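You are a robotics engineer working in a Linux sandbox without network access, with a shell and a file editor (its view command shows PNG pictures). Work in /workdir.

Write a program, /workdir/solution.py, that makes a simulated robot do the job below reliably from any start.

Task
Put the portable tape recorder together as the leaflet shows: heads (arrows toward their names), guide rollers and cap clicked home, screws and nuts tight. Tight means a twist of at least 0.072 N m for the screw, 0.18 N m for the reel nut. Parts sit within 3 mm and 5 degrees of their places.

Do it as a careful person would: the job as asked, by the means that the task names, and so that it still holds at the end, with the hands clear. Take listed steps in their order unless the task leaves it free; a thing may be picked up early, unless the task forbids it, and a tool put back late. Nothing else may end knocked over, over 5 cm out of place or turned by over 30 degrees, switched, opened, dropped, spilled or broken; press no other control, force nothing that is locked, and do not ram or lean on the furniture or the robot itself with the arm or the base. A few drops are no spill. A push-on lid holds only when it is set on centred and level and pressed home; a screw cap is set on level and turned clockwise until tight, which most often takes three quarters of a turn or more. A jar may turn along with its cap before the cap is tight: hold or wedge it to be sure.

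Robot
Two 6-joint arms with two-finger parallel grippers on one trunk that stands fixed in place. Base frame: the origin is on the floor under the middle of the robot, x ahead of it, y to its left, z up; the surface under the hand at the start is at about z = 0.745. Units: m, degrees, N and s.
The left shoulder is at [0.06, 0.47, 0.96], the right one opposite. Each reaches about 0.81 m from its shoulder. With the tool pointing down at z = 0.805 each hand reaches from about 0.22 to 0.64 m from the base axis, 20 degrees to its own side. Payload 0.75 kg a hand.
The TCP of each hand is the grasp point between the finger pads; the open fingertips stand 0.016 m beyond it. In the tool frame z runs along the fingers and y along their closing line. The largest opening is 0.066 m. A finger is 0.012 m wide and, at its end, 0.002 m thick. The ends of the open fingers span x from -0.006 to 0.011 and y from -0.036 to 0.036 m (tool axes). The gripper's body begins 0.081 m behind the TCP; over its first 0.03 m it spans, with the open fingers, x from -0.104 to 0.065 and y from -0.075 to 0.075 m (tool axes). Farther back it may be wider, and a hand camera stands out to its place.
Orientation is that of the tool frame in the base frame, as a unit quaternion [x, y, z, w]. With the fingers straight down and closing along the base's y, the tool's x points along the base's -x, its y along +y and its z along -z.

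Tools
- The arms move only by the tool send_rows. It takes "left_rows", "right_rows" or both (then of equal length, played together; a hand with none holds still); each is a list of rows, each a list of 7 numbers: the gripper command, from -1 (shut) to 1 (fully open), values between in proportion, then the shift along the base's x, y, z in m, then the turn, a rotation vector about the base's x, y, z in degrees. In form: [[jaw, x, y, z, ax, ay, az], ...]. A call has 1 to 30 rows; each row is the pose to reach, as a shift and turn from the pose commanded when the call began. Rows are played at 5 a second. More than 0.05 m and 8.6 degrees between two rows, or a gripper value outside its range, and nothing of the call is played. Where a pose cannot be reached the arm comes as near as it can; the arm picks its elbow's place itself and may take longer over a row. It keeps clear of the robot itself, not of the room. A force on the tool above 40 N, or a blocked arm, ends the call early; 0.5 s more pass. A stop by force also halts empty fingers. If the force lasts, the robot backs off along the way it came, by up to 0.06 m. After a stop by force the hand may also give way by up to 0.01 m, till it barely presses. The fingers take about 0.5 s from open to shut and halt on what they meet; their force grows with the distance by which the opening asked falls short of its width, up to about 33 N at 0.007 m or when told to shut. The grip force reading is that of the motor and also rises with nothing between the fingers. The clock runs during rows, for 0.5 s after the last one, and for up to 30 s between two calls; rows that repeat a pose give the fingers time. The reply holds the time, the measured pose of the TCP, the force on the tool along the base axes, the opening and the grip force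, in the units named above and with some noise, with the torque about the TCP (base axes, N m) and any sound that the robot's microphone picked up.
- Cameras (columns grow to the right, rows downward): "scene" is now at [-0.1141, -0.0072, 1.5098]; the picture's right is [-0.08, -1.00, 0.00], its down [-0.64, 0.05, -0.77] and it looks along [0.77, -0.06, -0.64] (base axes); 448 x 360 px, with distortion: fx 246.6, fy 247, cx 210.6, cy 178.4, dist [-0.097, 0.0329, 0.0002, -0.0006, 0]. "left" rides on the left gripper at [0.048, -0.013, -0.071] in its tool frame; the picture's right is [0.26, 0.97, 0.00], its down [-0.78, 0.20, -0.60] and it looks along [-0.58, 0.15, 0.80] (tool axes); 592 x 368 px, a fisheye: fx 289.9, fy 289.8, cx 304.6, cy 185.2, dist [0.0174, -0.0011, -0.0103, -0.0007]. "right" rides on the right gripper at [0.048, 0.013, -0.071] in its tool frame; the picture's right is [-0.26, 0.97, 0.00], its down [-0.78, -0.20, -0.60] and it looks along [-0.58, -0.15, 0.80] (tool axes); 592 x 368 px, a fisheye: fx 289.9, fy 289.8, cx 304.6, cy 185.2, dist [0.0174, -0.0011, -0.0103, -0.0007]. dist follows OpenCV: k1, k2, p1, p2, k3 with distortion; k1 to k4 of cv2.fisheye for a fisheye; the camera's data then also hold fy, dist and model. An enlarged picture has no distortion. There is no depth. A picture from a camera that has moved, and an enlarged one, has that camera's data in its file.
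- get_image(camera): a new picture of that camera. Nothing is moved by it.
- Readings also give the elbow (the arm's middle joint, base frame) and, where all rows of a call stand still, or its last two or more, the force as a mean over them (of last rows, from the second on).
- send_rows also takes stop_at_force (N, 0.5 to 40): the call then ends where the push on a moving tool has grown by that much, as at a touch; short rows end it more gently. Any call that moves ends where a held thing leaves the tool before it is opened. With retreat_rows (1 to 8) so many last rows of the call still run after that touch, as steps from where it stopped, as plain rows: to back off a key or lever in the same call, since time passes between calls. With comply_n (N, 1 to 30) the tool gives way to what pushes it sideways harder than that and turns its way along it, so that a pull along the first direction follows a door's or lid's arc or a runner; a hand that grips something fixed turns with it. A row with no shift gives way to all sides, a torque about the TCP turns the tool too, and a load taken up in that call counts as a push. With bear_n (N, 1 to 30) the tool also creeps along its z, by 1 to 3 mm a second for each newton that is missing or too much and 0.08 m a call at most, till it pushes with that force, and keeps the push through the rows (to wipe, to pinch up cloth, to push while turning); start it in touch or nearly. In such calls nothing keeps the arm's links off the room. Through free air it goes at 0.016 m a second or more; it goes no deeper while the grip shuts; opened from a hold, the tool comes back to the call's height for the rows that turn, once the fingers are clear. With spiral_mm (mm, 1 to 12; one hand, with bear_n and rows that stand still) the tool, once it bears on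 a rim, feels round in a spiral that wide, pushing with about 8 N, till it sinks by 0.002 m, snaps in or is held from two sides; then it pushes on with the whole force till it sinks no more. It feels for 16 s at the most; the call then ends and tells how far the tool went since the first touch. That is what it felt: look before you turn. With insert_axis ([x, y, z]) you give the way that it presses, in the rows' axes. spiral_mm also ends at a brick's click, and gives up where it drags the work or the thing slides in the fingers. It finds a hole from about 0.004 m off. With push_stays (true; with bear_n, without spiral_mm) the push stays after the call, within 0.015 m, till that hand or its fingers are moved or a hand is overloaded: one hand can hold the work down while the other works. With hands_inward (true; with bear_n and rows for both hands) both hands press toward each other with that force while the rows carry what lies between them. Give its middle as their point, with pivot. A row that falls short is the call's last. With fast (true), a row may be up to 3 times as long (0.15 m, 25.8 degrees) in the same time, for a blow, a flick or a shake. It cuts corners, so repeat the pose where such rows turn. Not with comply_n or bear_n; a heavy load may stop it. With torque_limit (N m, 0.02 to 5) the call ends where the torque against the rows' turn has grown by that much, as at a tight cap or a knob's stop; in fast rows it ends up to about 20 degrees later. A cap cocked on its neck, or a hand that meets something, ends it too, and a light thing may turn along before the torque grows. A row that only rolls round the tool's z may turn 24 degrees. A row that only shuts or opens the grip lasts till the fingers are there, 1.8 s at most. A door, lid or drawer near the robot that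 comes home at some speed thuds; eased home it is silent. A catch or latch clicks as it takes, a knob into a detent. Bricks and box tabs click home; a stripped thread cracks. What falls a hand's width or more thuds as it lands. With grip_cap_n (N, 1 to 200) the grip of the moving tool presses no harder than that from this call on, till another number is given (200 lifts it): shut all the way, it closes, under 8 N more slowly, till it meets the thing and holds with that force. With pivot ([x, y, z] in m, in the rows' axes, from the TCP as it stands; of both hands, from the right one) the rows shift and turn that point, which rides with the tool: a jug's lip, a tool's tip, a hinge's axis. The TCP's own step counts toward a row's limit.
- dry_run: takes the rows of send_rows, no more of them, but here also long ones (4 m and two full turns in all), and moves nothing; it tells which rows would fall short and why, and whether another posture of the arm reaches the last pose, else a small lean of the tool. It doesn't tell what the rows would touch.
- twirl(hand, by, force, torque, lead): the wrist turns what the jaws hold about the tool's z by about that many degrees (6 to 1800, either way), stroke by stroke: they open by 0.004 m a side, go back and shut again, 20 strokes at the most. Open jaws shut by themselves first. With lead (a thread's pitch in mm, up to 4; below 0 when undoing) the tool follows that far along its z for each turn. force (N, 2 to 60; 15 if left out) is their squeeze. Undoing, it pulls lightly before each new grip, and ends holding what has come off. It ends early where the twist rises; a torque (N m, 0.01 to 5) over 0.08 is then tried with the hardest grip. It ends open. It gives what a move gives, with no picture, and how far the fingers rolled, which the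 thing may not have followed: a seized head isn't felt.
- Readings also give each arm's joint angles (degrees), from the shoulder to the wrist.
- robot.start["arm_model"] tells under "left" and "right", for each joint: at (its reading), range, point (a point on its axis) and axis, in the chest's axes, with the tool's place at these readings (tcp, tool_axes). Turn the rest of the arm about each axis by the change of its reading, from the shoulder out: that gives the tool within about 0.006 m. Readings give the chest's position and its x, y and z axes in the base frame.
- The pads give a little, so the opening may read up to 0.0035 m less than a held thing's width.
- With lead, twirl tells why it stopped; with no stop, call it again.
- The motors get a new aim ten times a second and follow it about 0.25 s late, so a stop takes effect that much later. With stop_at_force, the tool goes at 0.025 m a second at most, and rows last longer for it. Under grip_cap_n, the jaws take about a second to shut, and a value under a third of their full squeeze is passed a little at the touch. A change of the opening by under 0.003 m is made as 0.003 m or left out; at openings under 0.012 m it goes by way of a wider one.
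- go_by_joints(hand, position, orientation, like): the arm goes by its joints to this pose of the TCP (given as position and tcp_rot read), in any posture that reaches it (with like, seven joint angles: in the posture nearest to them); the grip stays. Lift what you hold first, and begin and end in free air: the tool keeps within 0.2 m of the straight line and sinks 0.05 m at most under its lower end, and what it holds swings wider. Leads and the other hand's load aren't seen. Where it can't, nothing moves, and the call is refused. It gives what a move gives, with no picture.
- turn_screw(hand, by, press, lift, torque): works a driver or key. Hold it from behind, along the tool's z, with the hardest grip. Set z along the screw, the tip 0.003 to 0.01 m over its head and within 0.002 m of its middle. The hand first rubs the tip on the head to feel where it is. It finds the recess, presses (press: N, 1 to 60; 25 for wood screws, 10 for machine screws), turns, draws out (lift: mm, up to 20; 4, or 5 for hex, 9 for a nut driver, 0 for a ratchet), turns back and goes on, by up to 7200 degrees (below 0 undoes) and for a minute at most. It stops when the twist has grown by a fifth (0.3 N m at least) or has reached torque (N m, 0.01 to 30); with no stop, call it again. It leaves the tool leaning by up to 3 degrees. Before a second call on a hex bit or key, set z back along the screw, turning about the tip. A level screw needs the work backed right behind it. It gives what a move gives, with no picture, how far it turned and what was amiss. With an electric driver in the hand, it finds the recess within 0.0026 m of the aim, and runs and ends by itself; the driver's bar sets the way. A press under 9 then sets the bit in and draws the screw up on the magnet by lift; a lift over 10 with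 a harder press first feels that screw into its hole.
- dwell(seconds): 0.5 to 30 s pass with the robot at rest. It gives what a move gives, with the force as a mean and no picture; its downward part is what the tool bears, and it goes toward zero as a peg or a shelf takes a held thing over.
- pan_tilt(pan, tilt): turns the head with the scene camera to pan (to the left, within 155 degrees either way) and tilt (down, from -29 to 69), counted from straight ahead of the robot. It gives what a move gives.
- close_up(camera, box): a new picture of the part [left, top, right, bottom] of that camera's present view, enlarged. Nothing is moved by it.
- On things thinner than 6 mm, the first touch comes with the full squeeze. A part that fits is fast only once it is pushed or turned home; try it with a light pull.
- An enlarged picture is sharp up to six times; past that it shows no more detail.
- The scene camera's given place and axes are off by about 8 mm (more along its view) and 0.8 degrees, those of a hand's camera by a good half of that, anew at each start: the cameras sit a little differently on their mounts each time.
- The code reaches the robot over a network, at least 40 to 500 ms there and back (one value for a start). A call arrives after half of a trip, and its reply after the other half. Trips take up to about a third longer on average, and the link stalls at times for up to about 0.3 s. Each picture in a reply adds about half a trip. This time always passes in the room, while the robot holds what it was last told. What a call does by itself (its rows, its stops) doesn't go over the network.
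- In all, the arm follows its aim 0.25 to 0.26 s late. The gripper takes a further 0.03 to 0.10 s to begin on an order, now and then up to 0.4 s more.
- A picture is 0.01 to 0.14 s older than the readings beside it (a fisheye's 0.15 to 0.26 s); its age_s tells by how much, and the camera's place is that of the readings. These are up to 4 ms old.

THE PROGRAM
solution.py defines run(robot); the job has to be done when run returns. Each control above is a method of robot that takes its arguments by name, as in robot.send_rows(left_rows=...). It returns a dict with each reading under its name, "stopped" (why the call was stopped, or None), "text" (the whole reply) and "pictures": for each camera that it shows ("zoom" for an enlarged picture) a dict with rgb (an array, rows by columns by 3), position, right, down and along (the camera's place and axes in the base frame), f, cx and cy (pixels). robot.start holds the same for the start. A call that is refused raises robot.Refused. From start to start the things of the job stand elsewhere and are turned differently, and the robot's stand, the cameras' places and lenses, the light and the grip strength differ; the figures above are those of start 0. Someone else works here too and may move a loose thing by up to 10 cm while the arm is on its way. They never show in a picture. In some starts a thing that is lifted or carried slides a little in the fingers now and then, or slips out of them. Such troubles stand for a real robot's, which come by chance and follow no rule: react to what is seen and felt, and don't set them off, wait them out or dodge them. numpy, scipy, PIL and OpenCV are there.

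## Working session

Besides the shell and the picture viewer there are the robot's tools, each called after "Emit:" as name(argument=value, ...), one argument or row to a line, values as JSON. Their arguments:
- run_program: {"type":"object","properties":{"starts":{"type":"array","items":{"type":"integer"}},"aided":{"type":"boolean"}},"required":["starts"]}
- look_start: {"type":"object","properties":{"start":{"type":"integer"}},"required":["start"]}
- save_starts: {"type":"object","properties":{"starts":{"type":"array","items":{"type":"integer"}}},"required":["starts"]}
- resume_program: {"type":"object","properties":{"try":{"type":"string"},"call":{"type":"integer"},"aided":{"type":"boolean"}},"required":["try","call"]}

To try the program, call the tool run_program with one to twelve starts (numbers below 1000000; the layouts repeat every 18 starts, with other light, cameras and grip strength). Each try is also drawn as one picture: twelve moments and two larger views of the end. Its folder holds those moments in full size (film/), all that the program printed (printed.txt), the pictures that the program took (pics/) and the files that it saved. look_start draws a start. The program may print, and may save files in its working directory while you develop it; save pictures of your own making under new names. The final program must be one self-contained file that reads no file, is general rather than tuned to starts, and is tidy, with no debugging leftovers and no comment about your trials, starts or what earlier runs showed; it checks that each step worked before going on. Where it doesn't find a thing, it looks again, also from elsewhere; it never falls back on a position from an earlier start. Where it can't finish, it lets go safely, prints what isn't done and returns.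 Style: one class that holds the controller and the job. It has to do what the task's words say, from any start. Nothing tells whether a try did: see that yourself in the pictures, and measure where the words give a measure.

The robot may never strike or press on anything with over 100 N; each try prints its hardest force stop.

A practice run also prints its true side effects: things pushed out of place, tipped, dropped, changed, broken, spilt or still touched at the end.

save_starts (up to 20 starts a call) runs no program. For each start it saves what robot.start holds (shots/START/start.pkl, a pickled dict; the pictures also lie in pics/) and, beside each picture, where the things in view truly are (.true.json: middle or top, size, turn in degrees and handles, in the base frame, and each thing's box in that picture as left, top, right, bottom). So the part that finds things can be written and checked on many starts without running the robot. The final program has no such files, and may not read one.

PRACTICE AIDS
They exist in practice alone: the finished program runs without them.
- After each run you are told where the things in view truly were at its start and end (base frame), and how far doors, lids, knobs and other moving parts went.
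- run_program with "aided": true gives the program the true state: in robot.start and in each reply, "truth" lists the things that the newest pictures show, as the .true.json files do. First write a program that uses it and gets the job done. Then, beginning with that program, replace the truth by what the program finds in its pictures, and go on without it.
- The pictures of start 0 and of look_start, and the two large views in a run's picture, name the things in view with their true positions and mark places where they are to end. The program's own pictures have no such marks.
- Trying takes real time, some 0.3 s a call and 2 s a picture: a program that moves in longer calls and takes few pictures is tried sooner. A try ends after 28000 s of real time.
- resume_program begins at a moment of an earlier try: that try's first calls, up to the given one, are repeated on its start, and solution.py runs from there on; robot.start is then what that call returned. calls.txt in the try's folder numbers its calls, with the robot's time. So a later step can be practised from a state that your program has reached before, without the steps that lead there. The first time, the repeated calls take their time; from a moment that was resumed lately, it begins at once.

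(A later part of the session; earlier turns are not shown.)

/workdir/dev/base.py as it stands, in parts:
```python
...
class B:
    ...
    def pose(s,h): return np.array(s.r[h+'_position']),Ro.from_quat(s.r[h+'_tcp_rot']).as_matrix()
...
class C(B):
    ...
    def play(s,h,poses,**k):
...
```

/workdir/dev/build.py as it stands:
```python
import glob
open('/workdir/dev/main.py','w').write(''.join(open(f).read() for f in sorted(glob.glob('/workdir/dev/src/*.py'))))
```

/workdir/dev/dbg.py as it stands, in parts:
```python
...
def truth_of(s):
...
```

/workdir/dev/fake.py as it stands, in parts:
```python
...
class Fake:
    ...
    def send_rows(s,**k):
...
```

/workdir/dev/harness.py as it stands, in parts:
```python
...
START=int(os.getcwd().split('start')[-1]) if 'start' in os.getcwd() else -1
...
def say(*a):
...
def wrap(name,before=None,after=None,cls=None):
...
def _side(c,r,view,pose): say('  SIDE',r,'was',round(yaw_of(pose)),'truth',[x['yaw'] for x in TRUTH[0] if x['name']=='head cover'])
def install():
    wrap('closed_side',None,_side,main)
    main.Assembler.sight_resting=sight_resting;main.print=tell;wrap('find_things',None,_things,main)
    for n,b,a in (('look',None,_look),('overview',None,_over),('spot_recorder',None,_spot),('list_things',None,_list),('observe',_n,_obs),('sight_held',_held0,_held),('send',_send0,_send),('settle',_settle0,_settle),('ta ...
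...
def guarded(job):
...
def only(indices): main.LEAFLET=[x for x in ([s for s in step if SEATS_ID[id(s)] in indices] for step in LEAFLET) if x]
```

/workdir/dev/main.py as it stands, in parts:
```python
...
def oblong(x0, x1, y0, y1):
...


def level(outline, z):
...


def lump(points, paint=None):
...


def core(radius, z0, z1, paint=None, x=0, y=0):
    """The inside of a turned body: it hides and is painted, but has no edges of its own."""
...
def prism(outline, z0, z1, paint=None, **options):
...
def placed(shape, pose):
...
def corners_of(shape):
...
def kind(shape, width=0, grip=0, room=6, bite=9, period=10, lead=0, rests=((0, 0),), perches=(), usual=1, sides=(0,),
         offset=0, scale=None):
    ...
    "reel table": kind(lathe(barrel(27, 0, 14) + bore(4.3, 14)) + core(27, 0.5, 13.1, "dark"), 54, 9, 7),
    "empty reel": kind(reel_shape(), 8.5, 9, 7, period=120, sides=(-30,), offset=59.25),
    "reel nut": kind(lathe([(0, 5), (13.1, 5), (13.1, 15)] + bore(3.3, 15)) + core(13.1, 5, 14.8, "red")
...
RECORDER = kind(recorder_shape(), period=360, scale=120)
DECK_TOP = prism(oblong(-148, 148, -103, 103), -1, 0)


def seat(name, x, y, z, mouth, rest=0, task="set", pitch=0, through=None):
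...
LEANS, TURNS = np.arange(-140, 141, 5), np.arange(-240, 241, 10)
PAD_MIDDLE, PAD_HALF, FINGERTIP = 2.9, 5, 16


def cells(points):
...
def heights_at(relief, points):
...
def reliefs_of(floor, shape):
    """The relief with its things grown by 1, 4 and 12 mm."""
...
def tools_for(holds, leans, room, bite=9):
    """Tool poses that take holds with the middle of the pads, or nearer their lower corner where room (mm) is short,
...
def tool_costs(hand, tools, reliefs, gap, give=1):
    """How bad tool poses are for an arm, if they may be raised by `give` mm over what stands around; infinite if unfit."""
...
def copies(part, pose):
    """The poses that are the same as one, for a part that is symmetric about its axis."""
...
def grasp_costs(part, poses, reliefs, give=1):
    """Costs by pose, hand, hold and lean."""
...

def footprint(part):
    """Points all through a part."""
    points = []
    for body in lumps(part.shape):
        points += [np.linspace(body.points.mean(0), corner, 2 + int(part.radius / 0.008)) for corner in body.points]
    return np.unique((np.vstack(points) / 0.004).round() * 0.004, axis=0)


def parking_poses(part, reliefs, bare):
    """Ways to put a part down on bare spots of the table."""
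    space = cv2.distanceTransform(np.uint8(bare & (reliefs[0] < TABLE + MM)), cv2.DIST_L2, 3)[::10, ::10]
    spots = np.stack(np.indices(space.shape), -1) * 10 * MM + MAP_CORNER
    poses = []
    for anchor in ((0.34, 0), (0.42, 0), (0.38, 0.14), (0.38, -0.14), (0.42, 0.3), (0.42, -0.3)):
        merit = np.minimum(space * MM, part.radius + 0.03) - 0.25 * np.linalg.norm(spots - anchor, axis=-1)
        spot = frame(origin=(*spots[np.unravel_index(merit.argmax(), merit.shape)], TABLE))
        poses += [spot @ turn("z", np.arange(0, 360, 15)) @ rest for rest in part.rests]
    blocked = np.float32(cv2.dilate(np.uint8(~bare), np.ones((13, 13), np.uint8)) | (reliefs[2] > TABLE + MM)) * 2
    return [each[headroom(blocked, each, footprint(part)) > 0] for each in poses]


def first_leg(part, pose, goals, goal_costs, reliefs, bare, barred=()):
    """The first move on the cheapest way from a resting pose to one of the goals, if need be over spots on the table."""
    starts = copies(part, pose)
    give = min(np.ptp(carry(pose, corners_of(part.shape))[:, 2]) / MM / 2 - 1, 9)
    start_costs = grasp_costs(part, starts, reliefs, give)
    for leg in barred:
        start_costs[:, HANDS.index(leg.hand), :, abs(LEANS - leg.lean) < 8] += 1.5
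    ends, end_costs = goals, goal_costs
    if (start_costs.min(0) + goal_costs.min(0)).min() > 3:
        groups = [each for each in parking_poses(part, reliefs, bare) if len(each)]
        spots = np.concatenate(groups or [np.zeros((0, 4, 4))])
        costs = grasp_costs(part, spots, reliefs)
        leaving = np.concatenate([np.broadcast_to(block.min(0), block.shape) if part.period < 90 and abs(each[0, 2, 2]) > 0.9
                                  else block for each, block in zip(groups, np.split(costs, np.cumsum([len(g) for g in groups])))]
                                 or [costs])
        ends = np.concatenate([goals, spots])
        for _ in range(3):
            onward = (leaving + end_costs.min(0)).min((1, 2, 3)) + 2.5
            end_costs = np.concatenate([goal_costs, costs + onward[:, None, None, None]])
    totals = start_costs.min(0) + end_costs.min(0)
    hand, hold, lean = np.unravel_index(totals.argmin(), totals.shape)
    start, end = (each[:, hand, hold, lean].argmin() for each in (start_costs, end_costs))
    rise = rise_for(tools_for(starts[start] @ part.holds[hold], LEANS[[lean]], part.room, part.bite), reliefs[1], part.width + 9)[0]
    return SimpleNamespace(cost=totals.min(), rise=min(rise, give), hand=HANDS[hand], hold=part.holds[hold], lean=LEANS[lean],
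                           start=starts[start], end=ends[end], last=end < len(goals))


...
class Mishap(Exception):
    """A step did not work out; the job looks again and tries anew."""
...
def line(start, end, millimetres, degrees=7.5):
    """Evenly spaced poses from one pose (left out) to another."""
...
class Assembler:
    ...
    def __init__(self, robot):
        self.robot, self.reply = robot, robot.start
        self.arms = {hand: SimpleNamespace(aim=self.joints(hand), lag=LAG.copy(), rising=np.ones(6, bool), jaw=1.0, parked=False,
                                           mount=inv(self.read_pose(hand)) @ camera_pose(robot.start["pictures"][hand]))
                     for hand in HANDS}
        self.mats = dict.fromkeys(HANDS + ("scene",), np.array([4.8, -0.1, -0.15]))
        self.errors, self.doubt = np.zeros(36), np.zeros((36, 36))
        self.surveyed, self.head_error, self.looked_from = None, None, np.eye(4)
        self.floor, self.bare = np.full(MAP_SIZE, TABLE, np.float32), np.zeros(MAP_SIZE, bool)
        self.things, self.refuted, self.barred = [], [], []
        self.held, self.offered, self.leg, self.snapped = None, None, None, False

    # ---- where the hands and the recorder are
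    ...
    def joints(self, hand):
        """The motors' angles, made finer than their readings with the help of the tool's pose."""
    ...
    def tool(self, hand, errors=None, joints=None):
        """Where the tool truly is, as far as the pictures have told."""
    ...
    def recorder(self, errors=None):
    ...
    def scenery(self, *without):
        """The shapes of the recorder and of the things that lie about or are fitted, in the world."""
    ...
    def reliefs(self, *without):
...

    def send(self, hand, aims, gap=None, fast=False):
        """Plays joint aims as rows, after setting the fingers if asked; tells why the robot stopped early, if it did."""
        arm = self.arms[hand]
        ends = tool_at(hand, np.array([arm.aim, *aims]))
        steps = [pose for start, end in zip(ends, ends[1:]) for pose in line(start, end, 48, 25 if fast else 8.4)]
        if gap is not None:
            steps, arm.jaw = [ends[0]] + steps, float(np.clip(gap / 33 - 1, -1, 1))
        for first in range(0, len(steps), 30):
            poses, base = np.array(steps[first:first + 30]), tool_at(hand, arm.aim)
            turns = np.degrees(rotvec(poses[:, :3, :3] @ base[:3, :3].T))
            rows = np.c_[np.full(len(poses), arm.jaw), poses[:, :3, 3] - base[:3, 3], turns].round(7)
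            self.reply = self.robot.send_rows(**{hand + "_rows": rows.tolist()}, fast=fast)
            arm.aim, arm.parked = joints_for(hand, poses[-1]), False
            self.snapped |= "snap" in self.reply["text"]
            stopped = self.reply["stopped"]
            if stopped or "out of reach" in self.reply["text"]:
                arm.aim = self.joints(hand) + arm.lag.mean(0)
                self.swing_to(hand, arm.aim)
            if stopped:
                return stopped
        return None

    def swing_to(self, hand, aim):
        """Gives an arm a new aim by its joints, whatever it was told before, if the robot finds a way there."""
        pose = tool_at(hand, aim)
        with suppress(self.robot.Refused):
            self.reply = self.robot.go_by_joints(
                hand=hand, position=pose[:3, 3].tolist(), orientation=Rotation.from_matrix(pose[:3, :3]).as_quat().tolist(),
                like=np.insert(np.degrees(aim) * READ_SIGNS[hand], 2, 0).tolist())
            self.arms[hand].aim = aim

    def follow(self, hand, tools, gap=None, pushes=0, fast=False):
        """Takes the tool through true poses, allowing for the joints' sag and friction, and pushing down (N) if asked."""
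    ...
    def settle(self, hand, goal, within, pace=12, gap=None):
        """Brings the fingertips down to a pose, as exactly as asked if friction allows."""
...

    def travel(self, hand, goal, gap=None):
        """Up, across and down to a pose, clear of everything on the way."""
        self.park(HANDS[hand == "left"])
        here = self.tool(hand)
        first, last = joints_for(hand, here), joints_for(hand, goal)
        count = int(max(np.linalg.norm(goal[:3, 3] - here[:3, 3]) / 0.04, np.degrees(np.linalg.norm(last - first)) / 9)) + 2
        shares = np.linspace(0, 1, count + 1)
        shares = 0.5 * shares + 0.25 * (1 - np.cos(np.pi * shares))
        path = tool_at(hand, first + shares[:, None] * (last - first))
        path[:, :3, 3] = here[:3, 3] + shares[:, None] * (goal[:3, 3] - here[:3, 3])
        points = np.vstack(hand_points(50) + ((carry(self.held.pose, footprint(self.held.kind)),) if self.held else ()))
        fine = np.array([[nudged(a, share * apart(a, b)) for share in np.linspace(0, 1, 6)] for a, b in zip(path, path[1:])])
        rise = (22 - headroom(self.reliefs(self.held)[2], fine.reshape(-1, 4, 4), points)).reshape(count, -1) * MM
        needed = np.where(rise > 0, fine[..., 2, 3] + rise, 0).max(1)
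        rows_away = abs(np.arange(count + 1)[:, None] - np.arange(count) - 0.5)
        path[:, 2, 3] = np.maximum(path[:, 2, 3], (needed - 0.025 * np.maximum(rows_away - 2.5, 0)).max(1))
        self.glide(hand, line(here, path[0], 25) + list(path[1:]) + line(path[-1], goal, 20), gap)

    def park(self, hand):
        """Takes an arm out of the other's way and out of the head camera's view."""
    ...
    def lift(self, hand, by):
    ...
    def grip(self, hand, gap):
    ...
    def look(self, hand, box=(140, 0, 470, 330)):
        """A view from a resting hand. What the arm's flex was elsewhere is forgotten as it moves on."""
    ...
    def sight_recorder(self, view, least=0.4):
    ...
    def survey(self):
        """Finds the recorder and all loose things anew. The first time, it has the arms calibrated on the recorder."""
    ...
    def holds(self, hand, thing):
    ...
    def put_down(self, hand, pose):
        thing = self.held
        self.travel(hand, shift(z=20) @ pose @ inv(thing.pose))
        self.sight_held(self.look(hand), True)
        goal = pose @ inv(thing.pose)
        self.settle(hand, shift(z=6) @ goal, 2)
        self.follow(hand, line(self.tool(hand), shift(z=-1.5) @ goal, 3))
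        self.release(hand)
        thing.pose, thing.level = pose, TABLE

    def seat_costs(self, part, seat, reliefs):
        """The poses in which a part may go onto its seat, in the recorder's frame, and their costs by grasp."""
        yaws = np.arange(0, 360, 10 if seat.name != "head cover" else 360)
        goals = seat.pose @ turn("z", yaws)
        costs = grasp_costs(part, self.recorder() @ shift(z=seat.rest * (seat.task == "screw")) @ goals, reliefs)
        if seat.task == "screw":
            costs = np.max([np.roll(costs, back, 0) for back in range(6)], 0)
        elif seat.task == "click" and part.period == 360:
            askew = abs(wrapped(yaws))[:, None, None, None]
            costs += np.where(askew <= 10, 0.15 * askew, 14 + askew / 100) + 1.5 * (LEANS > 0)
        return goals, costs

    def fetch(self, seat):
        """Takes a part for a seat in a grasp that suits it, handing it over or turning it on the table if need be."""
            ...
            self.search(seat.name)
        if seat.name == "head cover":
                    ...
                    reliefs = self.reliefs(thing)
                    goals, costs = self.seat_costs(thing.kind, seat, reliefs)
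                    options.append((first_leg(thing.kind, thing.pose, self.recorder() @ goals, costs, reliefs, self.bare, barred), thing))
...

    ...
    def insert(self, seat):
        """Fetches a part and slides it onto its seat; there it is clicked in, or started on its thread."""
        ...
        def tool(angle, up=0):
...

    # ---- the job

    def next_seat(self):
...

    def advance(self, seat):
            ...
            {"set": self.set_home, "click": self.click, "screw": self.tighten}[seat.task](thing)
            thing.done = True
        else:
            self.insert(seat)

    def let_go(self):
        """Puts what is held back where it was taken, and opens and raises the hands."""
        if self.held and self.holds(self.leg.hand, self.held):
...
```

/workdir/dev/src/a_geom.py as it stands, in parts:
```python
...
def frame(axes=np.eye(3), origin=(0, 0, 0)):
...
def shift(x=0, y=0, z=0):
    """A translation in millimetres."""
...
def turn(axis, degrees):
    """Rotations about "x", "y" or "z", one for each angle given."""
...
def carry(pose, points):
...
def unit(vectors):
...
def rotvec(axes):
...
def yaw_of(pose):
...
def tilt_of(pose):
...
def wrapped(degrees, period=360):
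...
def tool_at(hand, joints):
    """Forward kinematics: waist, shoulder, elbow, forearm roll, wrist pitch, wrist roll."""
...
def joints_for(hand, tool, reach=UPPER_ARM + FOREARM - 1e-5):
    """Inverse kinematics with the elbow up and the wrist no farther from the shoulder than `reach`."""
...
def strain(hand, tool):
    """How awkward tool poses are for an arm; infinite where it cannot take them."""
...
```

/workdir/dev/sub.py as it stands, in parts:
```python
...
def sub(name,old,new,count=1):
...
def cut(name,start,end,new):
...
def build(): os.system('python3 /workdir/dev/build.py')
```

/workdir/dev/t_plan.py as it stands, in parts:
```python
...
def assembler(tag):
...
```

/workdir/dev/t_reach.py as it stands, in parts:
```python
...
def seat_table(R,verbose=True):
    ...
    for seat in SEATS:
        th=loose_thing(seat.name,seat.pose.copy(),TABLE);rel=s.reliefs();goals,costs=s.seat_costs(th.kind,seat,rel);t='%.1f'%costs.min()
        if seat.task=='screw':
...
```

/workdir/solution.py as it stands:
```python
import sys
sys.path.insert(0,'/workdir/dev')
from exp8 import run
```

```bash
cd /workdir/dev; python3 - <<'E'
from sub import *
cut('e_robot','    def send(','    def swing_to(','''    def play(self, paths, fast=False):
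        """Plays paths of poses as rows, for one hand or both; tells why the robot stopped early, if it did."""
        rows = {}
        for hand, poses in paths.items():
            poses, base = np.array(poses), tool_at(hand, self.arms[hand].aim)
            turns = np.degrees(rotvec(poses[:, :3, :3] @ base[:3, :3].T))
            jaws = np.full(len(poses), self.arms[hand].jaw)
            rows[hand + "_rows"] = np.c_[jaws, poses[:, :3, 3] - base[:3, 3], turns].round(7).tolist()
        self.reply = reply = self.robot.send_rows(**rows, fast=fast)
        self.snapped |= "snap" in reply["text"]
        for hand, poses in paths.items():
            arm = self.arms[hand]
            arm.aim, arm.parked = joints_for(hand, poses[-1]), False
            if reply["stopped"] or "out of reach" in reply["text"]:
                arm.aim = self.joints(hand) + arm.lag.mean(0)
                self.swing_to(hand, arm.aim)
        return reply["stopped"]

    def send(self, hand, aims, gap=None, fast=False):
        """Takes an arm through joint aims, after setting the fingers if asked."""
        arm = self.arms[hand]
        ends = tool_at(hand, np.array([arm.aim, *aims]))
        steps = [pose for start, end in zip(ends, ends[1:]) for pose in line(start, end, 48, 25 if fast else 8.4)]
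        if gap is not None:
            steps, arm.jaw = [ends[0]] + steps, float(np.clip(gap / 33 - 1, -1, 1))
        for first in range(0, len(steps), 30):
            if stopped := self.play({hand: steps[first:first + 30]}, fast):
                return stopped
        return None

''')
sub('e_robot','''    def travel(self, hand, goal, gap=None):
        """Up, across and down to a pose, clear of everything on the way."""
        self.park(HANDS[hand == "left"])
''','''    def travel(self, hand, goal, gap=None, alone=True):
        """Up, across and down to a pose, clear of everything on the way."""
        if alone:
            self.park(HANDS[hand == "left"])
''')
sub('b_shapes','''DECK_TOP = prism(oblong(-148, 148, -103, 103), -1, 0)
''','''DECK_TOP = prism(oblong(-148, 148, -103, 103), -1, 0)
PIN_PAIRS = [(kind(core(3.9, 0, 23.5), 7.8, 13, 7), 72, 42), (kind(core(2.92, 0, 17.3), 5.8, 11, 7), 126, -50)]
''')
sub('e_robot','''    def seat_costs(self, part, seat, reliefs):
        """The poses in which a part may go onto its seat, in the recorder's frame, and their costs by grasp."""
        yaws = np.arange(0, 360, 10 if seat.name != "head cover" else 360)
        goals = seat.pose @ turn("z", yaws)
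        costs = grasp_costs(part, self.recorder() @ shift(z=seat.rest * (seat.task == "screw")) @ goals, reliefs)
        if seat.task == "screw":
            costs = np.max([np.roll(costs, back, 0) for back in range(6)], 0)
        elif seat.task == "click" and part.period == 360:
            askew = abs(wrapped(yaws))[:, None, None, None]
            costs += np.where(askew <= 10, 0.15 * askew, 14 + askew / 100) + 1.5 * (LEANS > 0)
        return goals, costs

''','')
sub('e_robot','self.seat_costs(thing.kind, seat, reliefs)','seat_costs(seat, self.recorder(), reliefs)')
sub('d_plan','''def footprint(part):''','''def seat_costs(seat, recorder, reliefs):
    """The poses in which a part may go onto its seat, in the recorder's frame, and their costs by grasp."""
    part, yaws = KINDS[seat.name], np.arange(0, 360, 10 if seat.name != "head cover" else 360)
    goals = seat.pose @ turn("z", yaws)
    costs = grasp_costs(part, recorder @ shift(z=seat.rest * (seat.task == "screw")) @ goals, reliefs)
    if seat.task == "screw":
        costs = np.max([np.roll(costs, back, 0) for back in range(6)], 0)
    elif seat.task == "click" and part.period == 360:
        askew = abs(wrapped(yaws))[:, None, None, None]
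        costs += np.where(askew <= 10, 0.15 * askew, 14 + askew / 100) + 1.5 * (LEANS > 0)
    return goals, costs


def within_reach(recorder, floor):
    """Whether the hands can serve all seats of a recorder that stands so."""
    shape = placed(RECORDER.shape, recorder)
    for each in SEATS:
        if seat_costs(each, recorder, reliefs_of(floor, shape))[1].min() > 4.5:
            return False
        shape += placed(KINDS[each.name].shape, recorder @ each.pose)
    return True


def pin_grasps(recorder, reliefs):
    """The best pair of pins to tow the recorder by: a grasp for each hand, in the recorder's frame."""
    options = []
    for part, x, y in PIN_PAIRS:
        total, grasps = 0, {}
        for index, side in enumerate(np.sign(recorder[1, 0]) * np.array([1, -1])):
            poses = shift(side * x, y) @ turn("z", np.arange(0, 360, 10))
            costs = grasp_costs(part, recorder @ poses, reliefs)[:, index]
            yaw, hold, lean = np.unravel_index(costs.argmin(), costs.shape)
            grasps[HANDS[index]] = tools_for(poses[yaw] @ part.holds[hold], LEANS[lean], part.room, part.bite)
            total += costs.min()
        options.append(SimpleNamespace(cost=total, grasps=grasps))
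    return min(options, key=lambda option: option.cost)


def footprint(part):''')
sub('f_job','''    # ---- the job
''','''    # ---- bringing the recorder within reach

    def berth(self):
        """The pose nearest to the robot, square to it, to which only loose parts are in the recorder's way."""
        here = self.recorder()
        fixed = [body for thing in self.things if thing.name in CLUTTER for body in placed(thing.kind.shape, thing.pose)]
        relief, way = reliefs_of(self.floor, fixed)[1], -unit(here[:2, 3])
        for length in np.arange(np.clip(np.hypot(*here[:2, 3]) / MM - 520, 40, 125), 30, -5):
            berth = shift(*way * length) @ here @ turn("z", -wrapped(yaw_of(here), 90))
            outline = carry(berth, level(np.vstack([np.linspace((-150, y), (150, y), 60) for y in (-117, 105)]), 0))
            if np.percentile(heights_at(relief, outline), 90) < TABLE + 3 * MM:
                return berth
        raise Mishap("there is no room to bring the recorder nearer")

    def clear_way(self, berth):
        """Sets aside the parts that the recorder would run into, or come too near to."""
        swept = lump(np.vstack([corners_of(placed(RECORDER.shape, pose)) for pose in (self.recorder(), berth)]))
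        arrived = reliefs_of(self.floor * 0, placed(RECORDER.shape, shift(x=-20) @ berth))[2]
        for thing in [thing for thing in self.things if thing.name in KINDS and not thing.seat]:
            if heights_at(arrived, carry(thing.pose, footprint(thing.kind))).any():
                later = reliefs_of(self.floor, self.scenery(thing) + swept)
                spots = np.concatenate(parking_poses(thing.kind, later, self.bare))
                for _ in range(3):
                    leg = first_leg(thing.kind, thing.pose, spots, grasp_costs(thing.kind, spots, later), self.reliefs(thing))
                    if np.isfinite(leg.cost) and self.take(thing, leg):
                        self.put_down(leg.hand, leg.end)
                        break
        self.leg = None

    def tow(self, berth):
        """Draws the recorder along the table with both hands, by a pair of its pins."""
        pins = pin_grasps(self.recorder(), self.reliefs())
        if not np.isfinite(pins.cost):
            raise Mishap("the recorder's pins are out of reach")
        for hand, grasp in pins.grasps.items():
            self.travel(hand, shift(z=30) @ self.recorder() @ grasp, 24, hand == HANDS[0])
            self.sight_recorder(self.look(hand))
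            self.settle(hand, self.recorder() @ grasp, 1, 5)
            self.grip(hand, 0)
            if self.gap(hand) < 2:
                raise Mishap("the pin is not between the fingers")
        ways = {hand: 1.05 * ((berth - self.recorder()) @ grasp)[:3, 3] for hand, grasp in pins.grasps.items()}
        self.play({hand: [frame(origin=way * share) @ tool_at(hand, self.arms[hand].aim) for share in np.linspace(0, 1, 31)[1:]]
                   for hand, way in ways.items()})
        for hand in HANDS:
            self.follow(hand, [self.tool(hand)])
        for hand in HANDS:
            self.grip(hand, 24)
            self.lift(hand, 35)

    def draw_nearer(self):
        """Sees that all seats of the recorder are within reach."""
        for _ in range(3):
            if within_reach(self.recorder(), self.floor):
                self.moored = True
                return
            berth = self.berth()
            self.clear_way(berth)
            self.tow(berth)
            self.survey()
        raise Mishap("the recorder does not come within reach")

    # ---- the job
''')
sub('f_job','''            thing.done = True
        else:
            self.insert(seat)
''','''            thing.done = True
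        elif self.moored:
            self.insert(seat)
        else:
            self.draw_nearer()
''')
sub('e_robot','''self.leg, self.snapped = None, None, None, False
''','''self.leg = None, None, None
        self.snapped, self.moored = False, False
''')
sub('d_plan','''def first_leg(part, pose, goals, goal_costs, reliefs, bare, barred=()):
    """The first move on the cheapest way from a resting pose to one of the goals, if need be over spots on the table."""''','''def first_leg(part, pose, goals, goal_costs, reliefs, bare=None, barred=()):
    """The first move on the cheapest way from a resting pose to one of the goals, if need be over bare spots on the table."""''')
sub('d_plan','''    if (start_costs.min(0) + goal_costs.min(0)).min() > 3:''','''    if bare is not None and (start_costs.min(0) + goal_costs.min(0)).min() > 3:''')
build()
E
sed -i 's/s.seat_costs(th.kind,seat,rel)/seat_costs(seat,s.recorder(),rel)/' t_plan.py t_reach.py
cat > t_tow.py <<'E'
from t_plan import *
s=assembler('a04');print([(t.name,(t.pose[:3,3]*1e3).round(),round(yaw_of(t.pose))) for t in s.things if t.name in CLUTTER]);t0=time.process_time()
print(within_reach(s.recorder(),s.floor),time.process_time()-t0)
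b=s.berth();print((b[:3,3]*1e3).round(),yaw_of(b),within_reach(b,s.floor),time.process_time()-t0)
def take(th,leg): print('take',th.name,leg.hand,leg.cost,(leg.end[:3,3]*1e3).round(),tilt_of(leg.end));s.th=th;return True
def put(h,p): s.th.pose=p
s.take=take;s.put_down=put;s.clear_way(b)
p=pin_grasps(s.recorder(),s.reliefs());print(p.cost,[((s.recorder()@g)[:3,3].round(3),180-tilt_of(g),g[2,0]) for g in p.grasps.values()],time.process_time()-t0)
s.surveyed=b
cv2.imwrite('/tmp/fl.png',np.uint8(np.dstack([(s.reliefs()[0]-TABLE).clip(0,.08)*3000,(s.reliefs()[0]>TABLE+MM)*128,s.bare*90]))[::-1,::-1])
out=[]
for seat in SEATS:
    opts=[]
    for th in s.things:
        if th.name==seat.name and not th.seat:
            rel=s.reliefs(th);goals,costs=seat_costs(seat,s.recorder(),rel);opts.append((first_leg(th.kind,th.pose,s.recorder()@goals,costs,rel,s.bare),th))
    if not opts: out.append('MISSING');continue
    leg,th=min(opts,key=lambda o:o[0].cost);out.append('%.0f%s'%(leg.cost,'' if leg.last else '*'));th.seat=seat;th.pose=seat.pose.copy()
print(*out)
E
python3 t_tow.py
```

```text
[('block', array([394.,  36., 745.]), 90), ('screwdriver', array([ 372., -206.,  761.]), 88)]
False 0.21308622700000002
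[522. -53. 814.] 90.0 True 2.335105253
take roller cap right 9.725808929546103e-11 [350.   0. 744.] 0.0
take erase head left 0.048329631130268356 [459. 155. 754.] 90.0
1.3836611110980381 [(array([0.61, 0.02, 0.84]), np.float64(54.999999999999986), np.float64(-0.8191520442889917)), (array([ 0.58, -0.12,  0.84]), np.float64(25.0), np.float64(-0.4226182617406995))] 4.473335583
14* 11* 9* inf 2 2 3* inf 1 0 0 0 0 0 inf 0 0
```

View /tmp/fl.png

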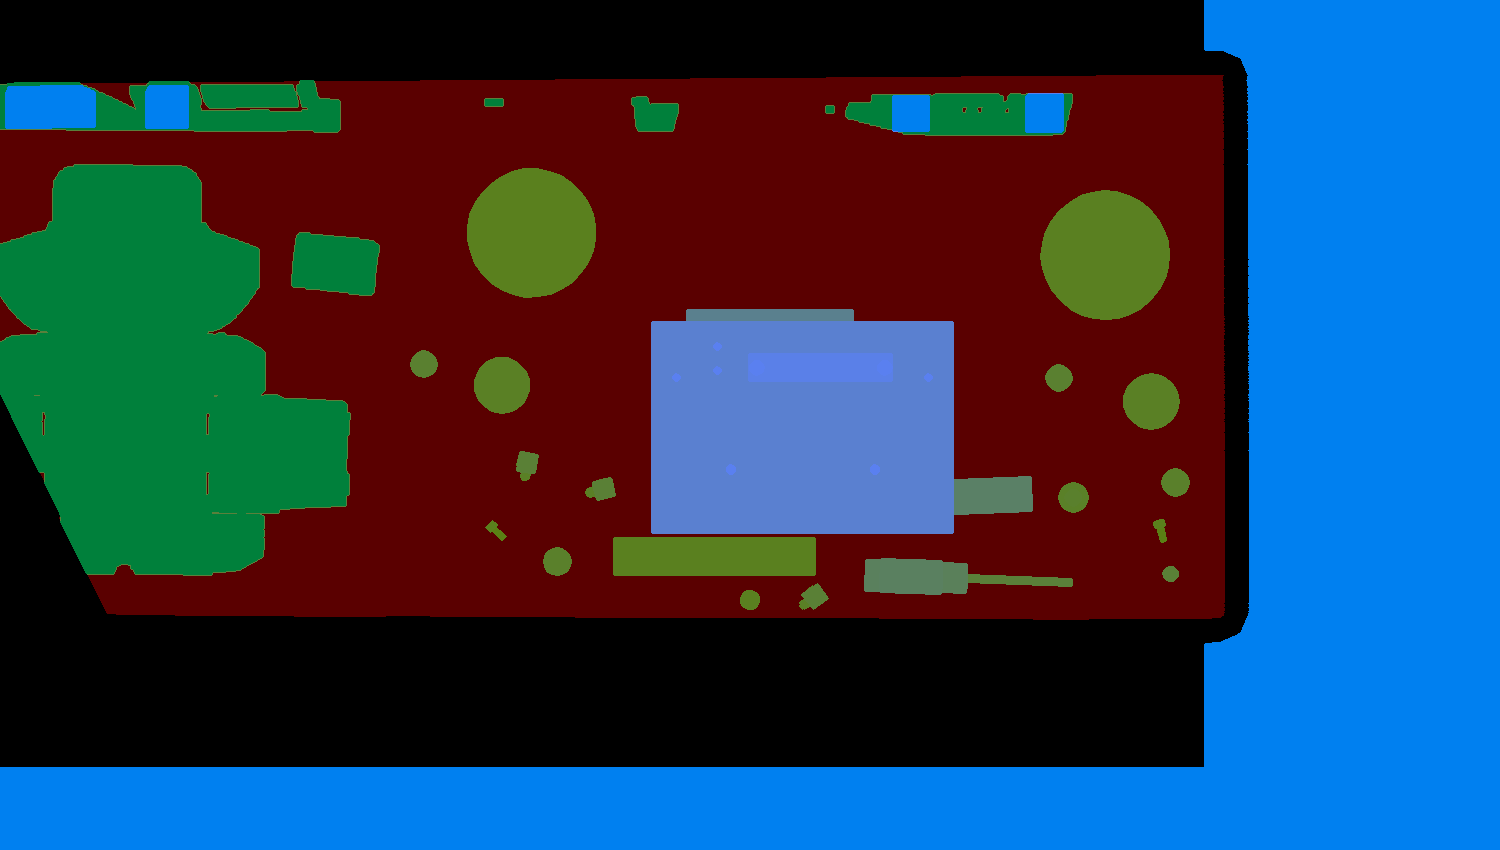

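```bash
cd /workdir/dev; cat > t_tow2.py <<'E'
from t_plan import *
s=assembler('a04');b=s.berth()
def sc(th):
    give=min(np.ptp(carry(th.pose,corners_of(th.kind.shape))[:, 2]) / MM / 2 - 1, 9);return grasp_costs(th.kind,copies(th.kind,th.pose),s.reliefs(th),give)
for th in s.things:
    if th.name in('head cover','pinch roller','empty reel'):
        c=sc(th);print(th.name,(th.pose[:3,3]*1e3).round(),round(yaw_of(th.pose)),np.isfinite(c).sum(),c.min((0,2,3)).round(1), [LEANS[np.isfinite(c[:,h].min((0,1)))] for h in (0,1)])
th=next(t for t in s.things if t.name=='head cover')
swept = lump(np.vstack([corners_of(placed(RECORDER.shape, pose)) for pose in (s.recorder(), b)]));later = reliefs_of(s.floor, s.scenery(th) + swept)
print([len(x) for x in parking_poses(th.kind, later, s.bare)])
s.surveyed=b
for seat in SEATS:
    th=next(t for t in s.things if t.name==seat.name and not t.seat)
    if seat.name in('pinch roller','empty reel','head cover'):
        g,c=seat_costs(seat,b,s.reliefs(th));print(seat.name,c.min((0,2,3)).round(1),[LEANS[np.isfinite(c[:,h].min((0,1)))] for h in (0,1)])
    th.seat=seat;th.pose=seat.pose.copy()
E
python3 t_tow2.py
```

```text
head cover [ 453. -206.  745.] -88 45 [inf  0.] [array([], dtype=int64), array([-55, -50, -45, -40, -35, -30, -25, -20, -15, -10,  -5,   0,   5,  10,  15,  20,  25,  30,  35,  40,  45,  50,  55,  60])]
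empty reel [ 695. -355.  746.] 35 30 [inf 0.2] [array([], dtype=int64), array([-45, -40, -35, -30, -25, -20, -15, -10,  -5,   0,   5,  10,  15,  20,  25,  30,  35,  40,  45])]
empty reel [717. 218. 745.] 85 0 [inf inf] [array([], dtype=int64), array([], dtype=int64)]
pinch roller [ 452. -323.  745.] 0 980 [inf  0.] [array([], dtype=int64), array([-50, -45, -40, -35, -30, -25, -20, -15, -10,  -5,   0,   5,  10,  15,  20,  25,  30,  35,  40,  45,  50])]
[0, 0, 0, 0, 2, 0]
head cover [inf 1.2] [array([], dtype=int64), array([-60, -55, -50, -45, -40, -35,  35,  40,  45,  50,  55,  60])]
pinch roller [2.1 inf] [array([-45, -40, -35,  30,  35,  40,  45,  50,  55]), array([], dtype=int64)]
empty reel [0.9 0. ] [array([-60, -55, -50, -45, -40, -35,  40,  45,  50,  55,  60]), array([-60, -55, -50, -45, -40, -35, -30, -25, -20, -15, -10,  -5,   0,   5,  10,  15,  20,  25,  30,  35,  40,  45,  50,  55,  60])]
empty reel [0.  0.1] [array([-60, -55, -50, -45, -40, -35, -30, -25, -20, -15, -10,  -5,   0,   5,  10,  15,  20,  25,  30,  35,  40,  45,  50,  55,  60]), array([-60, -55, -50, -45, -40, -35, -30, -25, -20, -15, -10,  -5,   0,   5,  10,  15,  20,  25,  30,  35,  40,  45,  50,  55,  60])]
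```

```bash
cd /workdir/dev; python3 t_plan.py 0 2 > /tmp/p0.txt & cd /workdir/dev; python3 t_plan.py 1 2 > /tmp/p1.txt; wait; sort /tmp/p0.txt /tmp/p1.txt | sed 's/([^)]*) *//g' > /tmp/plan_old.txt; cat /tmp/plan_old.txt
```

```text
a00 0 8s 4* 4* 3 1 1 4* 0 0 0 1 0 3 3* 2 5* 3 3*
a01 1 8s 2 5* 4* 1 1 3* 0 0 1 0 0 1 1 0 1 1 4*
a02 2 9s 5* 4* 5* 0 4* 4* inf 0 2 0 0 1 0 1 0 1 0
a03 3 9s 4* 4* 5* 0 2 4 0 0 3* 0 0 1 0 1 0 2 1
a04 4 9s 14* 18* inf inf 2 inf inf inf inf 0 inf 0 2 0 inf 0 2
a05 5 8s 6* 1 5* 0 2 4* 0 0 0 0 0 0 1 0 1 0 1
a06 6 9s 8* 5* 4* 1 2 2 0 0 3* 0 0 3 1 2 1 3 1
a07 7 6s 3 4* 4* 1 2 2 0 0 0 0 0 1 0 1 0 1 0
a08 8 9s 5* 8* 5 3* 1 1 0 0 1 0 0 0 1 0 1 1 1
a09 9 9s 4* 4* 4* 1 1 2 0 0 0 0 0 2 1 1 0 2 1
b00 0 8s 4* 4* 3 1 1 4* 0 0 0 1 0 3 3* 2 5* 3 3*
b02 2 10s 5* 4* 5* 0 4* 4* 0 0 2 0 0 1 0 1 0 1 0
b03 3 8s 4* 4* 5* 0 2 4 0 0 3* 0 0 1 0 1 0 2 1
b05 5 9s 4 1 5* 0 2 4* 0 0 0 0 0 0 1 0 1 0 1
b14 14 9s 10* 10* 7* 1 1 4* 1 0 1 0 0 1 2 0 2 1 3
b19 19 9s 5* 5* 4* 1 1 3* 0 0 1 0 0 1 1 0 1 1 4*
b24 24 9s 8* 5* 4* 1 2 2 0 0 3* 0 0 3 1 2 1 3 1
b29 29 9s 6* 6* 5* 1 1 1 0 0 1 0 0 0 0 0 0 1 3*
b43 43 7s 3 4* 4* 1 2 4* 0 0 0 0 0 1 0 1 0 1 0
b48 48 8s 6* 2 4* 1 2 7* 0 0 0 0 0 1 1 1 1 2 2
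b62 62 8s 5* 8* 5 3* 1 1 0 0 1 0 0 0 1 0 1 1 1
b67 67 8s 2 2 4* 3* 2 4* 0 1 0 0 0 0 1 0 1 1 1
```

```bash
cd /workdir/dev; python3 - <<'E'
from sub import *
cut('d_plan','def parking_poses(','def first_leg(','''def parking_poses(part, relief, bare):
    """Ways to put a part down on the bare table or on the deck: for each of some spots and rests, one for each turn."""
    grid = np.stack(np.mgrid[0.25:0.66:0.008, -0.44:0.44:0.008], -1).reshape(-1, 2)
    yaws, points, groups = np.arange(0, 360, 15), footprint(part), []
    for height, anchors in ((TABLE, PARKING_SPOTS), (TABLE + DECK, PARKING_SPOTS[:1])):
        even = abs(relief - height) < MM
        space = np.minimum(cv2.distanceTransform(np.uint8(even), cv2.DIST_L2, 3) - 10,
                           cv2.distanceTransform(np.uint8(bare | (height > TABLE)), cv2.DIST_L2, 3) - 6)
        spots = grid[heights_at(space, grid) > 0]
        for rest in part.rests if len(spots) else ():
            turns = turn("z", yaws * (part.period == 360 or rest[2, 2] < 0.9)) @ rest
            outlines = [cv2.convexHull(np.float32(carry(each, points)[:, :2]))[:, 0] for each in turns]
            clear = np.array([heights_at(space, spots[:, None] + np.vstack(np.linspace(each, np.roll(each, 1, 0), 8))).min(1)
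                              for each in outlines])
            for anchor in anchors:
                merit = np.where(clear > 0, np.minimum(clear, 20) * MM, -1) - 0.2 * np.linalg.norm(spots - anchor, axis=1)
                poses = turn("z", yaws) @ rest
                poses[:, :3, 3] += np.c_[spots[merit.argmax(1)], np.full(len(yaws), height)]
                groups.append(poses[merit.max(1) > -0.04])
    return [each for each in groups if len(each)]


''')
sub('d_plan','''PAD_MIDDLE, PAD_HALF, FINGERTIP = 2.9, 5, 16
''','''PAD_MIDDLE, PAD_HALF, FINGERTIP = 2.9, 5, 16
PARKING_SPOTS = [(0.42, 0), (0.33, 0), (0.36, 0.14), (0.36, -0.14), (0.42, 0.3), (0.42, -0.3)]
''')
sub('d_plan','''        groups = [each for each in parking_poses(part, reliefs, bare) if len(each)]
''','''        groups = parking_poses(part, reliefs[0], bare)
''')
sub('d_plan','''        costs = grasp_costs(part, spots, reliefs)
        leaving''','''        costs = grasp_costs(part, spots, reliefs) + 2.0 * (spots[:, 2, 3] > TABLE + DECK / 2)[:, None, None, None]
        leaving''')
sub('f_job','''                spots = np.concatenate(parking_poses(thing.kind, later, self.bare))
''','''                spots = np.concatenate(parking_poses(thing.kind, later[0], self.bare))
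''')
sub('f_job','''        swept = lump(np.vstack([corners_of(placed(RECORDER.shape, pose)) for pose in (self.recorder(), berth)]))
''','''        case = np.vstack([level(oblong(-150, 150, -117, 105), z) for z in (-69, 4)])
        swept = lump(np.vstack([carry(self.recorder(), case), carry(berth, case)]))
''')
sub('e_robot','''        thing.pose, thing.level = pose, TABLE
''','''        thing.pose, thing.level = pose, TABLE + DECK * (pose[2, 3] > TABLE + DECK / 2)
''')
build()
E
python3 t_tow.py;  python3 t_plan.py 0 2 > /tmp/p0.txt & cd /workdir/dev; python3 t_plan.py 1 2 > /tmp/p1.txt; wait; sort /tmp/p0.txt /tmp/p1.txt | sed 's/([^)]*) *//g' > /tmp/plan_new.txt; cat /tmp/plan_new.txt
```

```text
[('block', array([394.,  36., 745.]), 90), ('screwdriver', array([ 372., -206.,  761.]), 88)]
False 0.180631317
[522. -53. 814.] 90.0 True 2.076181019
take head cover right 0.022993921014050678 [ 466. -272.  745.] 0.0
take roller cap right 0.0 [354.   0. 744.] 0.0
take erase head left 0.048329631130268356 [449. 157. 754.] 90.0
1.3836611110980381 [(array([0.61, 0.02, 0.84]), np.float64(54.999999999999986), np.float64(-0.8191520442889917)), (array([ 0.58, -0.12,  0.84]), np.float64(25.0), np.float64(-0.4226182617406995))] 5.0039496130000005
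10* 10* 9* 2 2 2 3* 5* 1 0 0 0 0 0 inf 0 0
a00 0 18s 4* 4* 3 1 1 4* 0 0 0 1 0 3 3* 2 5* 3 3*
a01 1 17s 2 5* 4* 1 1 4* 0 0 1 0 0 1 1 0 1 1 4*
a02 2 14s 5* 4* 5* 0 4* 4* inf 0 2 0 0 1 0 1 0 1 0
a03 3 12s 4* 4* 5* 0 2 4 0 0 3* 0 0 1 0 1 0 2 1
a04 4 16s 14* 17* inf inf 2 inf inf inf inf 0 inf 0 2 0 inf 0 2
a05 5 12s 7* 1 5* 0 2 4* 0 0 0 0 0 0 1 0 1 0 1
a06 6 13s 8* 4* 4* 1 2 2 0 0 3* 0 0 3 1 2 1 3 1
a07 7 9s 3 4* 4* 1 2 2 0 0 0 0 0 1 0 1 0 1 0
a08 8 17s 6* 5* 5 3* 1 1 0 0 1 0 0 0 1 0 1 1 1
a09 9 14s 4* 4* 4* 1 1 2 0 0 0 0 0 2 1 1 0 2 1
b00 0 14s 4* 4* 3 1 1 4* 0 0 0 1 0 3 3* 2 5* 3 3*
b02 2 13s 5* 4* 5* 0 4* 4* 0 0 2 0 0 1 0 1 0 1 0
b03 3 12s 4* 4* 5* 0 2 4 0 0 3* 0 0 1 0 1 0 2 1
b05 5 13s 4 1 5* 0 2 4* 0 0 0 0 0 0 1 0 1 0 1
b14 14 14s 10* 8* 5* 1 1 4* 1 0 1 0 0 1 2 0 2 1 3
b19 19 15s 6* 5* 4* 1 1 4* 0 0 1 0 0 1 1 0 1 1 4*
b24 24 13s 8* 4* 4* 1 2 2 0 0 3* 0 0 3 1 2 1 3 1
b29 29 14s 6* 6* 5* 1 1 1 0 0 1 0 0 0 0 0 0 1 3*
b43 43 11s 3 4* 4* 1 2 4* 0 0 0 0 0 1 0 1 0 1 0
b48 48 12s 7* 2 4* 1 2 7* 0 0 0 0 0 1 1 1 1 2 2
b62 62 14s 6* 5* 5 3* 1 1 0 0 1 0 0 0 1 0 1 1 1
b67 67 12s 2 2 4* 3* 2 4* 0 1 0 0 0 0 1 0 1 1 1
```

```bash
cd /workdir/dev; cat > t_tow3.py <<'E'
from t_plan import *
for tag in ('a02','b02'):
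    s=assembler(tag);th=next(t for t in s.things if t.name=='capstan sleeve');print(tag,(th.pose[:3,3]*1e3).round(),tilt_of(th.pose))
    c=cells(th.pose[:3,3]);print(((s.reliefs(th)[0][c[0]-40:c[0]+41:20,c[1]-90:c[1]+41:6]-TABLE)*1e3).round().astype(int))
print([t for t in truth_of(2) if 'sleeve' in t['name']])
s=assembler('a04');s.surveyed=s.berth();th=[t for t in s.things if t.name=='empty reel'][1];s.things=[th];rel=s.reliefs(th);part=th.kind
for side in range(-90,30,10):
    holds=np.array([turn("z", side) @ shift(0, 59.25, 9) @ turn("z", flip) for flip in (0,180)])
    tools=tools_for((copies(part,th.pose)[:,None]@holds)[:,:,None],LEANS,part.room,part.bite)
    c=tool_costs('left',tools,rel,17.5,4.5);st=strain('left',tools.reshape(-1,4,4))[180-tilt_of(tools.reshape(-1,4,4))<61]
    print(side,c.min().round(1),LEANS[np.isfinite(c.min((0,1)))],np.isfinite(st).sum())
E
python3 t_tow3.py
```

```text
a02 [ 605. -375.  752.] 89.99807249220646
[[120 120 120   0   0   0   0   0   0   0   0   0   0   0   0   0   0   0   0   0  11  11]
 [120 120 120   0   0   0   0   0   0   0   0   0   0   0   0   0   0   0   0   0   0  11]
 [120 120 120   0   0   0   0   0   0   0   0   0   0   0   0   0   0   0   0   0   0   0]
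 [120 120 120   0   0   0   0   0   0   0   0   0   0   0   0   0   0   0   0   0   0   0]
 [120 120 120   0   0   0   0   0   0   0   0   0   0   0   0   0   0   0   0   0   0   0]]
b02 [ 611. -378.  744.] 0.007686310720300287
[[120 120 120 120   0   0   0   0   0   0   0   0   0   0   0   0   0   0   0   0   0  10]
 [120 120 120 120   0   0   0   0   0   0   0   0   0   0   0   0   0   0   0   0   0   0]
 [120 120 120 120   0   0   0   0   0   0   0   0   0   0   0   0   0   0   0   0   0   0]
 [120 120 120 120   0   0   0   0   0   0   0   0   0   0   0   0   0   0   0   0   0   0]
 [120 120 120 120   0   0   0   0   0   0   0   0   0   0   0   0   0   0   0   0   0   0]]
[]
-90 0.7 [-45 -40 -35 -30  30  35  40  45  50  55] 24
-80 0.5 [-45 -40 -35 -30  30  35  40  45  50  55] 28
-70 0.6 [-45 -40 -35 -30  30  35  40  45  50  55] 28
-60 0.7 [-45 -40 -35 -30  30  35  40  45  50  55] 24
-50 1.1 [-45 -40  35  40  45  50  55] 10
-40 1.9 [-45 -40  40  45  50] 5
-30 inf [] 6
-20 inf [] 0
-10 inf [] 0
0 2.1 [-45  50  55] 7
10 1.4 [-45 -40  40  45] 4
20 1.0 [-45 -40 -35  35  40  45  50  55] 13
```

```bash
cd /workdir/dev; python3 - <<'E'
from sub import *
sub('b_shapes','sides=(-30,), offset=59.25','sides=(-30, -50, -10), offset=59.25')
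build()
sub('/workdir/dev/harness.py','''def install():
''','''def _play0(s,paths,*a): return {h:s.tool(h) for h in paths}
def _play(c,r,s,paths,*a):
    if len(paths)>1: say('TOW',r,*[x for h in paths for x in(h,((s.tool(h)-c[h])[:3,3]*1e3).round(1),'of',((paths[h][-1]-paths[h][0])[:3,3]*1e3).round(),np.round(s.reply[h+'_ft_force']),s.gap(h))])
def _berth(c,r,s): say('BERTH',r[:3,3]*1e3,yaw_of(r))
def install():
    wrap('play',_play0,_play);wrap('berth',None,_berth)
''')
E
cat > exp9.py <<'E'
from harness import *
def job(s):
    LIMIT.update(time=620,mishaps=4)
    if START%18 not in (4,10): only([3,5] if START%18 in (1,9) else [11,13,15] if START%18 in (0,6) else [12,14,16])
    s.run()
run=guarded(job)
E
sed -i 's/exp8/exp9/' ../solution.py; cat ../solution.py; cat tf.py fake.py | head -120
```

```text
import sys
sys.path.insert(0,'/workdir/dev')
from exp9 import run
import sys,os;sys.path.insert(0,'/workdir/dev')
from fake import *
import harness,importlib
exp=importlib.import_module(sys.argv[1])
real=harness._fit
harness._fit=lambda v,s,g,c,k=4: SimpleNamespace(pose=g,score=.9,information=np.eye(6)*1e6,points=100) if hasattr(v,'hand') or v.size[0]==592 else real(v,s,g,c,k)
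rf=main.find
def find(v,t,rests,p,*a):
    if not hasattr(v,'hand'): return rf(v,t,rests,p,*a)
    rf(v,t,rests[:1],p,*a);s=harness.A[0];th=min(s.things,key=lambda x:np.linalg.norm(s.pose_of(x)[:2,3]-p[:2]));r=main.fit(v,t.shape,s.pose_of(th),None);r.colour=.8;return r
main.find=find

main.Assembler.holds=lambda s,h,t: True
f=Fake(harness.START);f.width=lambda:.018
exp.run(f)
"""a kinematic stand-in for the robot: catches coding errors only"""
import os,sys
sys.path.insert(0,'/workdir/dev')
from dbg import *
class Fake:
    def __init__(s,n):
        s.n=n;s.start=pickle.load(open(f'/workdir/shots/{n%18}/start.pkl','rb'));s.r=dict(s.start,stopped=None,text='')
        s.p={h:frame(Rotation.from_quat(s.r[h+'_tcp_rot']).as_matrix(),s.r[h+'_position']) for h in HANDS}
    def set(s,h,p):
        s.p[h]=p;q=joints_for(h,p);p=tool_at(h,q);q=np.degrees(q);m=-1 if h=='left' else 1
        s.r=dict(s.r);s.r.update({h+'_position':p[:3,3],h+'_tcp_rot':Rotation.from_matrix(p[:3,:3]).as_quat(),h+'_joint angles':[m*q[0],q[1],0,q[2],m*q[3],q[4],m*q[5]]});return s.r
    def go_by_joints(s,hand,position,orientation,like=None): return s.set(hand,frame(Rotation.from_quat(orientation).as_matrix(),position))
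    def send_rows(s,**k):
        for h in HANDS:
            if h+'_rows' in k:
                R=np.array([[0]*7]+k[h+'_rows']);assert len(R)<=31
                assert np.linalg.norm(np.diff(R[:,1:4],axis=0),axis=1).max()<=.05
                Q=Rotation.from_rotvec(R[:,4:],degrees=True);assert np.degrees((Q[1:]*Q[:-1].inv()).magnitude()).max()<=(25.8 if k.get("fast") else 8.6)
                s.set(h,frame(Q[-1].as_matrix()@s.p[h][:3,:3],s.p[h][:3,3]+R[-1,1:4]));s.r["text"]="snap";s.r[h+'_width']=(R[-1,0]+1)*.033 if R[-1,0]>-1 else s.width();s.r[h+'_moment']=[0,0,.3];s.r[h+'_ft_force']=[0,0,0];s.r['time_s']+=.2*(len(R)-1)+.7
        return s.r
    def pan_tilt(s,pan,tilt): s.L=pickle.load(open(f'/workdir/runs/009_start{s.n%18}/log.pkl','rb'));s.k=0;return s.r
    def get_image(s,camera): return dict(pictures=dict(scene=s.L[0]['pic']))
    def close_up(s,camera,box):
        if camera=='scene': s.k+=1;T=[l['pic'] for l in s.L if l['tag']=='tile'];print(box,end='');return dict(pictures=dict(zoom=T[s.k%len(T)]))
        return dict(pictures=dict(zoom=dict(rgb=np.random.randint(60,70,(592,592,3)).astype(np.uint8),f=442,cx=296,cy=350)))
```

```bash
mkdir -p /tmp/fake/start4; (cd /tmp/fake/start3 && rm -f * && timeout 550 python3 /workdir/dev/tf.py full >/dev/null; grep -E "CRASH|MISHAP|END|Error|File" log.txt | head -20) & (cd /tmp/fake/start4 && rm -f * && timeout 550 python3 /workdir/dev/tf.py exp9 > /dev/null; grep -E "CRASH|MISHAP|END|Error|File|TOW|BERTH|TAKE" log.txt | cut -c1-200| head -20); wait
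```

```text
  1270 END 17 done; mishaps 0 cpu 75.39 MB 252
    52 BERTH [523.1 -44.9 814.5] 90.0
    52 TAKE roller cap right lean 5 cost 0.0 rise 0.0 last True end [346.    0.  744.5] 15 0 tilts 5 5 cpu 29.81
    80 TAKE erase head left lean 100 cost 0.02 rise 0.0 last True end [448.6 165.2 754. ] 42 90 tilts 10 10 cpu 31.68
   116 TAKE head cover right lean 10 cost 0.02 rise 0.0 last True end [ 466. -264.  745.] 150 0 tilts 10 10 cpu 32.68
   205 TOW None left [-141.5    0.4   -0. ] of [-137.    0.    0.] [0 0 0] 18.0 right [-101.4   -3.9    0. ] of [-98.  -4.  -0.] [0 0 0] 18.0
   215 BERTH [523.1 -44.9 814.5] 90.0
   215 TAKE roller cap right lean 5 cost 0.0 rise 0.0 last True end [346.    0.  744.5] 15 0 tilts 5 5 cpu 52.1
   240 TAKE erase head left lean 100 cost 0.02 rise 0.0 last True end [448.6 165.2 754. ] 42 90 tilts 10 10 cpu 54.09
   276 TAKE head cover right lean 10 cost 0.02 rise 0.0 last True end [ 466. -264.  745.] 150 0 tilts 10 10 cpu 55.16
   365 TOW None left [-141.5    0.4   -0. ] of [-137.    0.    0.] [0 0 0] 18.0 right [-101.4   -3.9    0. ] of [-98.  -4.  -0.] [0 0 0] 18.0
   375 BERTH [523.1 -44.9 814.5] 90.0
   375 TAKE roller cap right lean 5 cost 0.0 rise 0.0 last True end [346.    0.  744.5] 15 0 tilts 5 5 cpu 75.39
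   400 TAKE erase head left lean 100 cost 0.02 rise 0.0 last True end [448.6 165.2 754. ] 42 90 tilts 10 10 cpu 77.35
   436 TAKE head cover right lean 10 cost 0.02 rise 0.0 last True end [ 466. -264.  745.] 150 0 tilts 10 10 cpu 78.38
   525 TOW None left [-141.5    0.4   -0. ] of [-137.    0.    0.] [0 0 0] 18.0 right [-101.4   -3.9   -0. ] of [-98.  -4.  -0.] [0 0 0] 18.0
   534 MISHAP erase head: the recorder does not come within reach
   534 BERTH [523.1 -44.9 814.5] 90.0
   534 TAKE roller cap right lean 5 cost 0.0 rise 0.0 last True end [346.    0.  744.5] 15 0 tilts 5 5 cpu 115.0
   563 TAKE erase head left lean 100 cost 0.02 rise 0.0 last True end [448.6 165.2 754. ] 42 90 tilts 10 10 cpu 117.12
   599 TAKE head cover right lean 10 cost 0.02 rise 0.0 last True end [ 466. -264.  745.] 150 0 tilts 10 10 cpu 118.18
```

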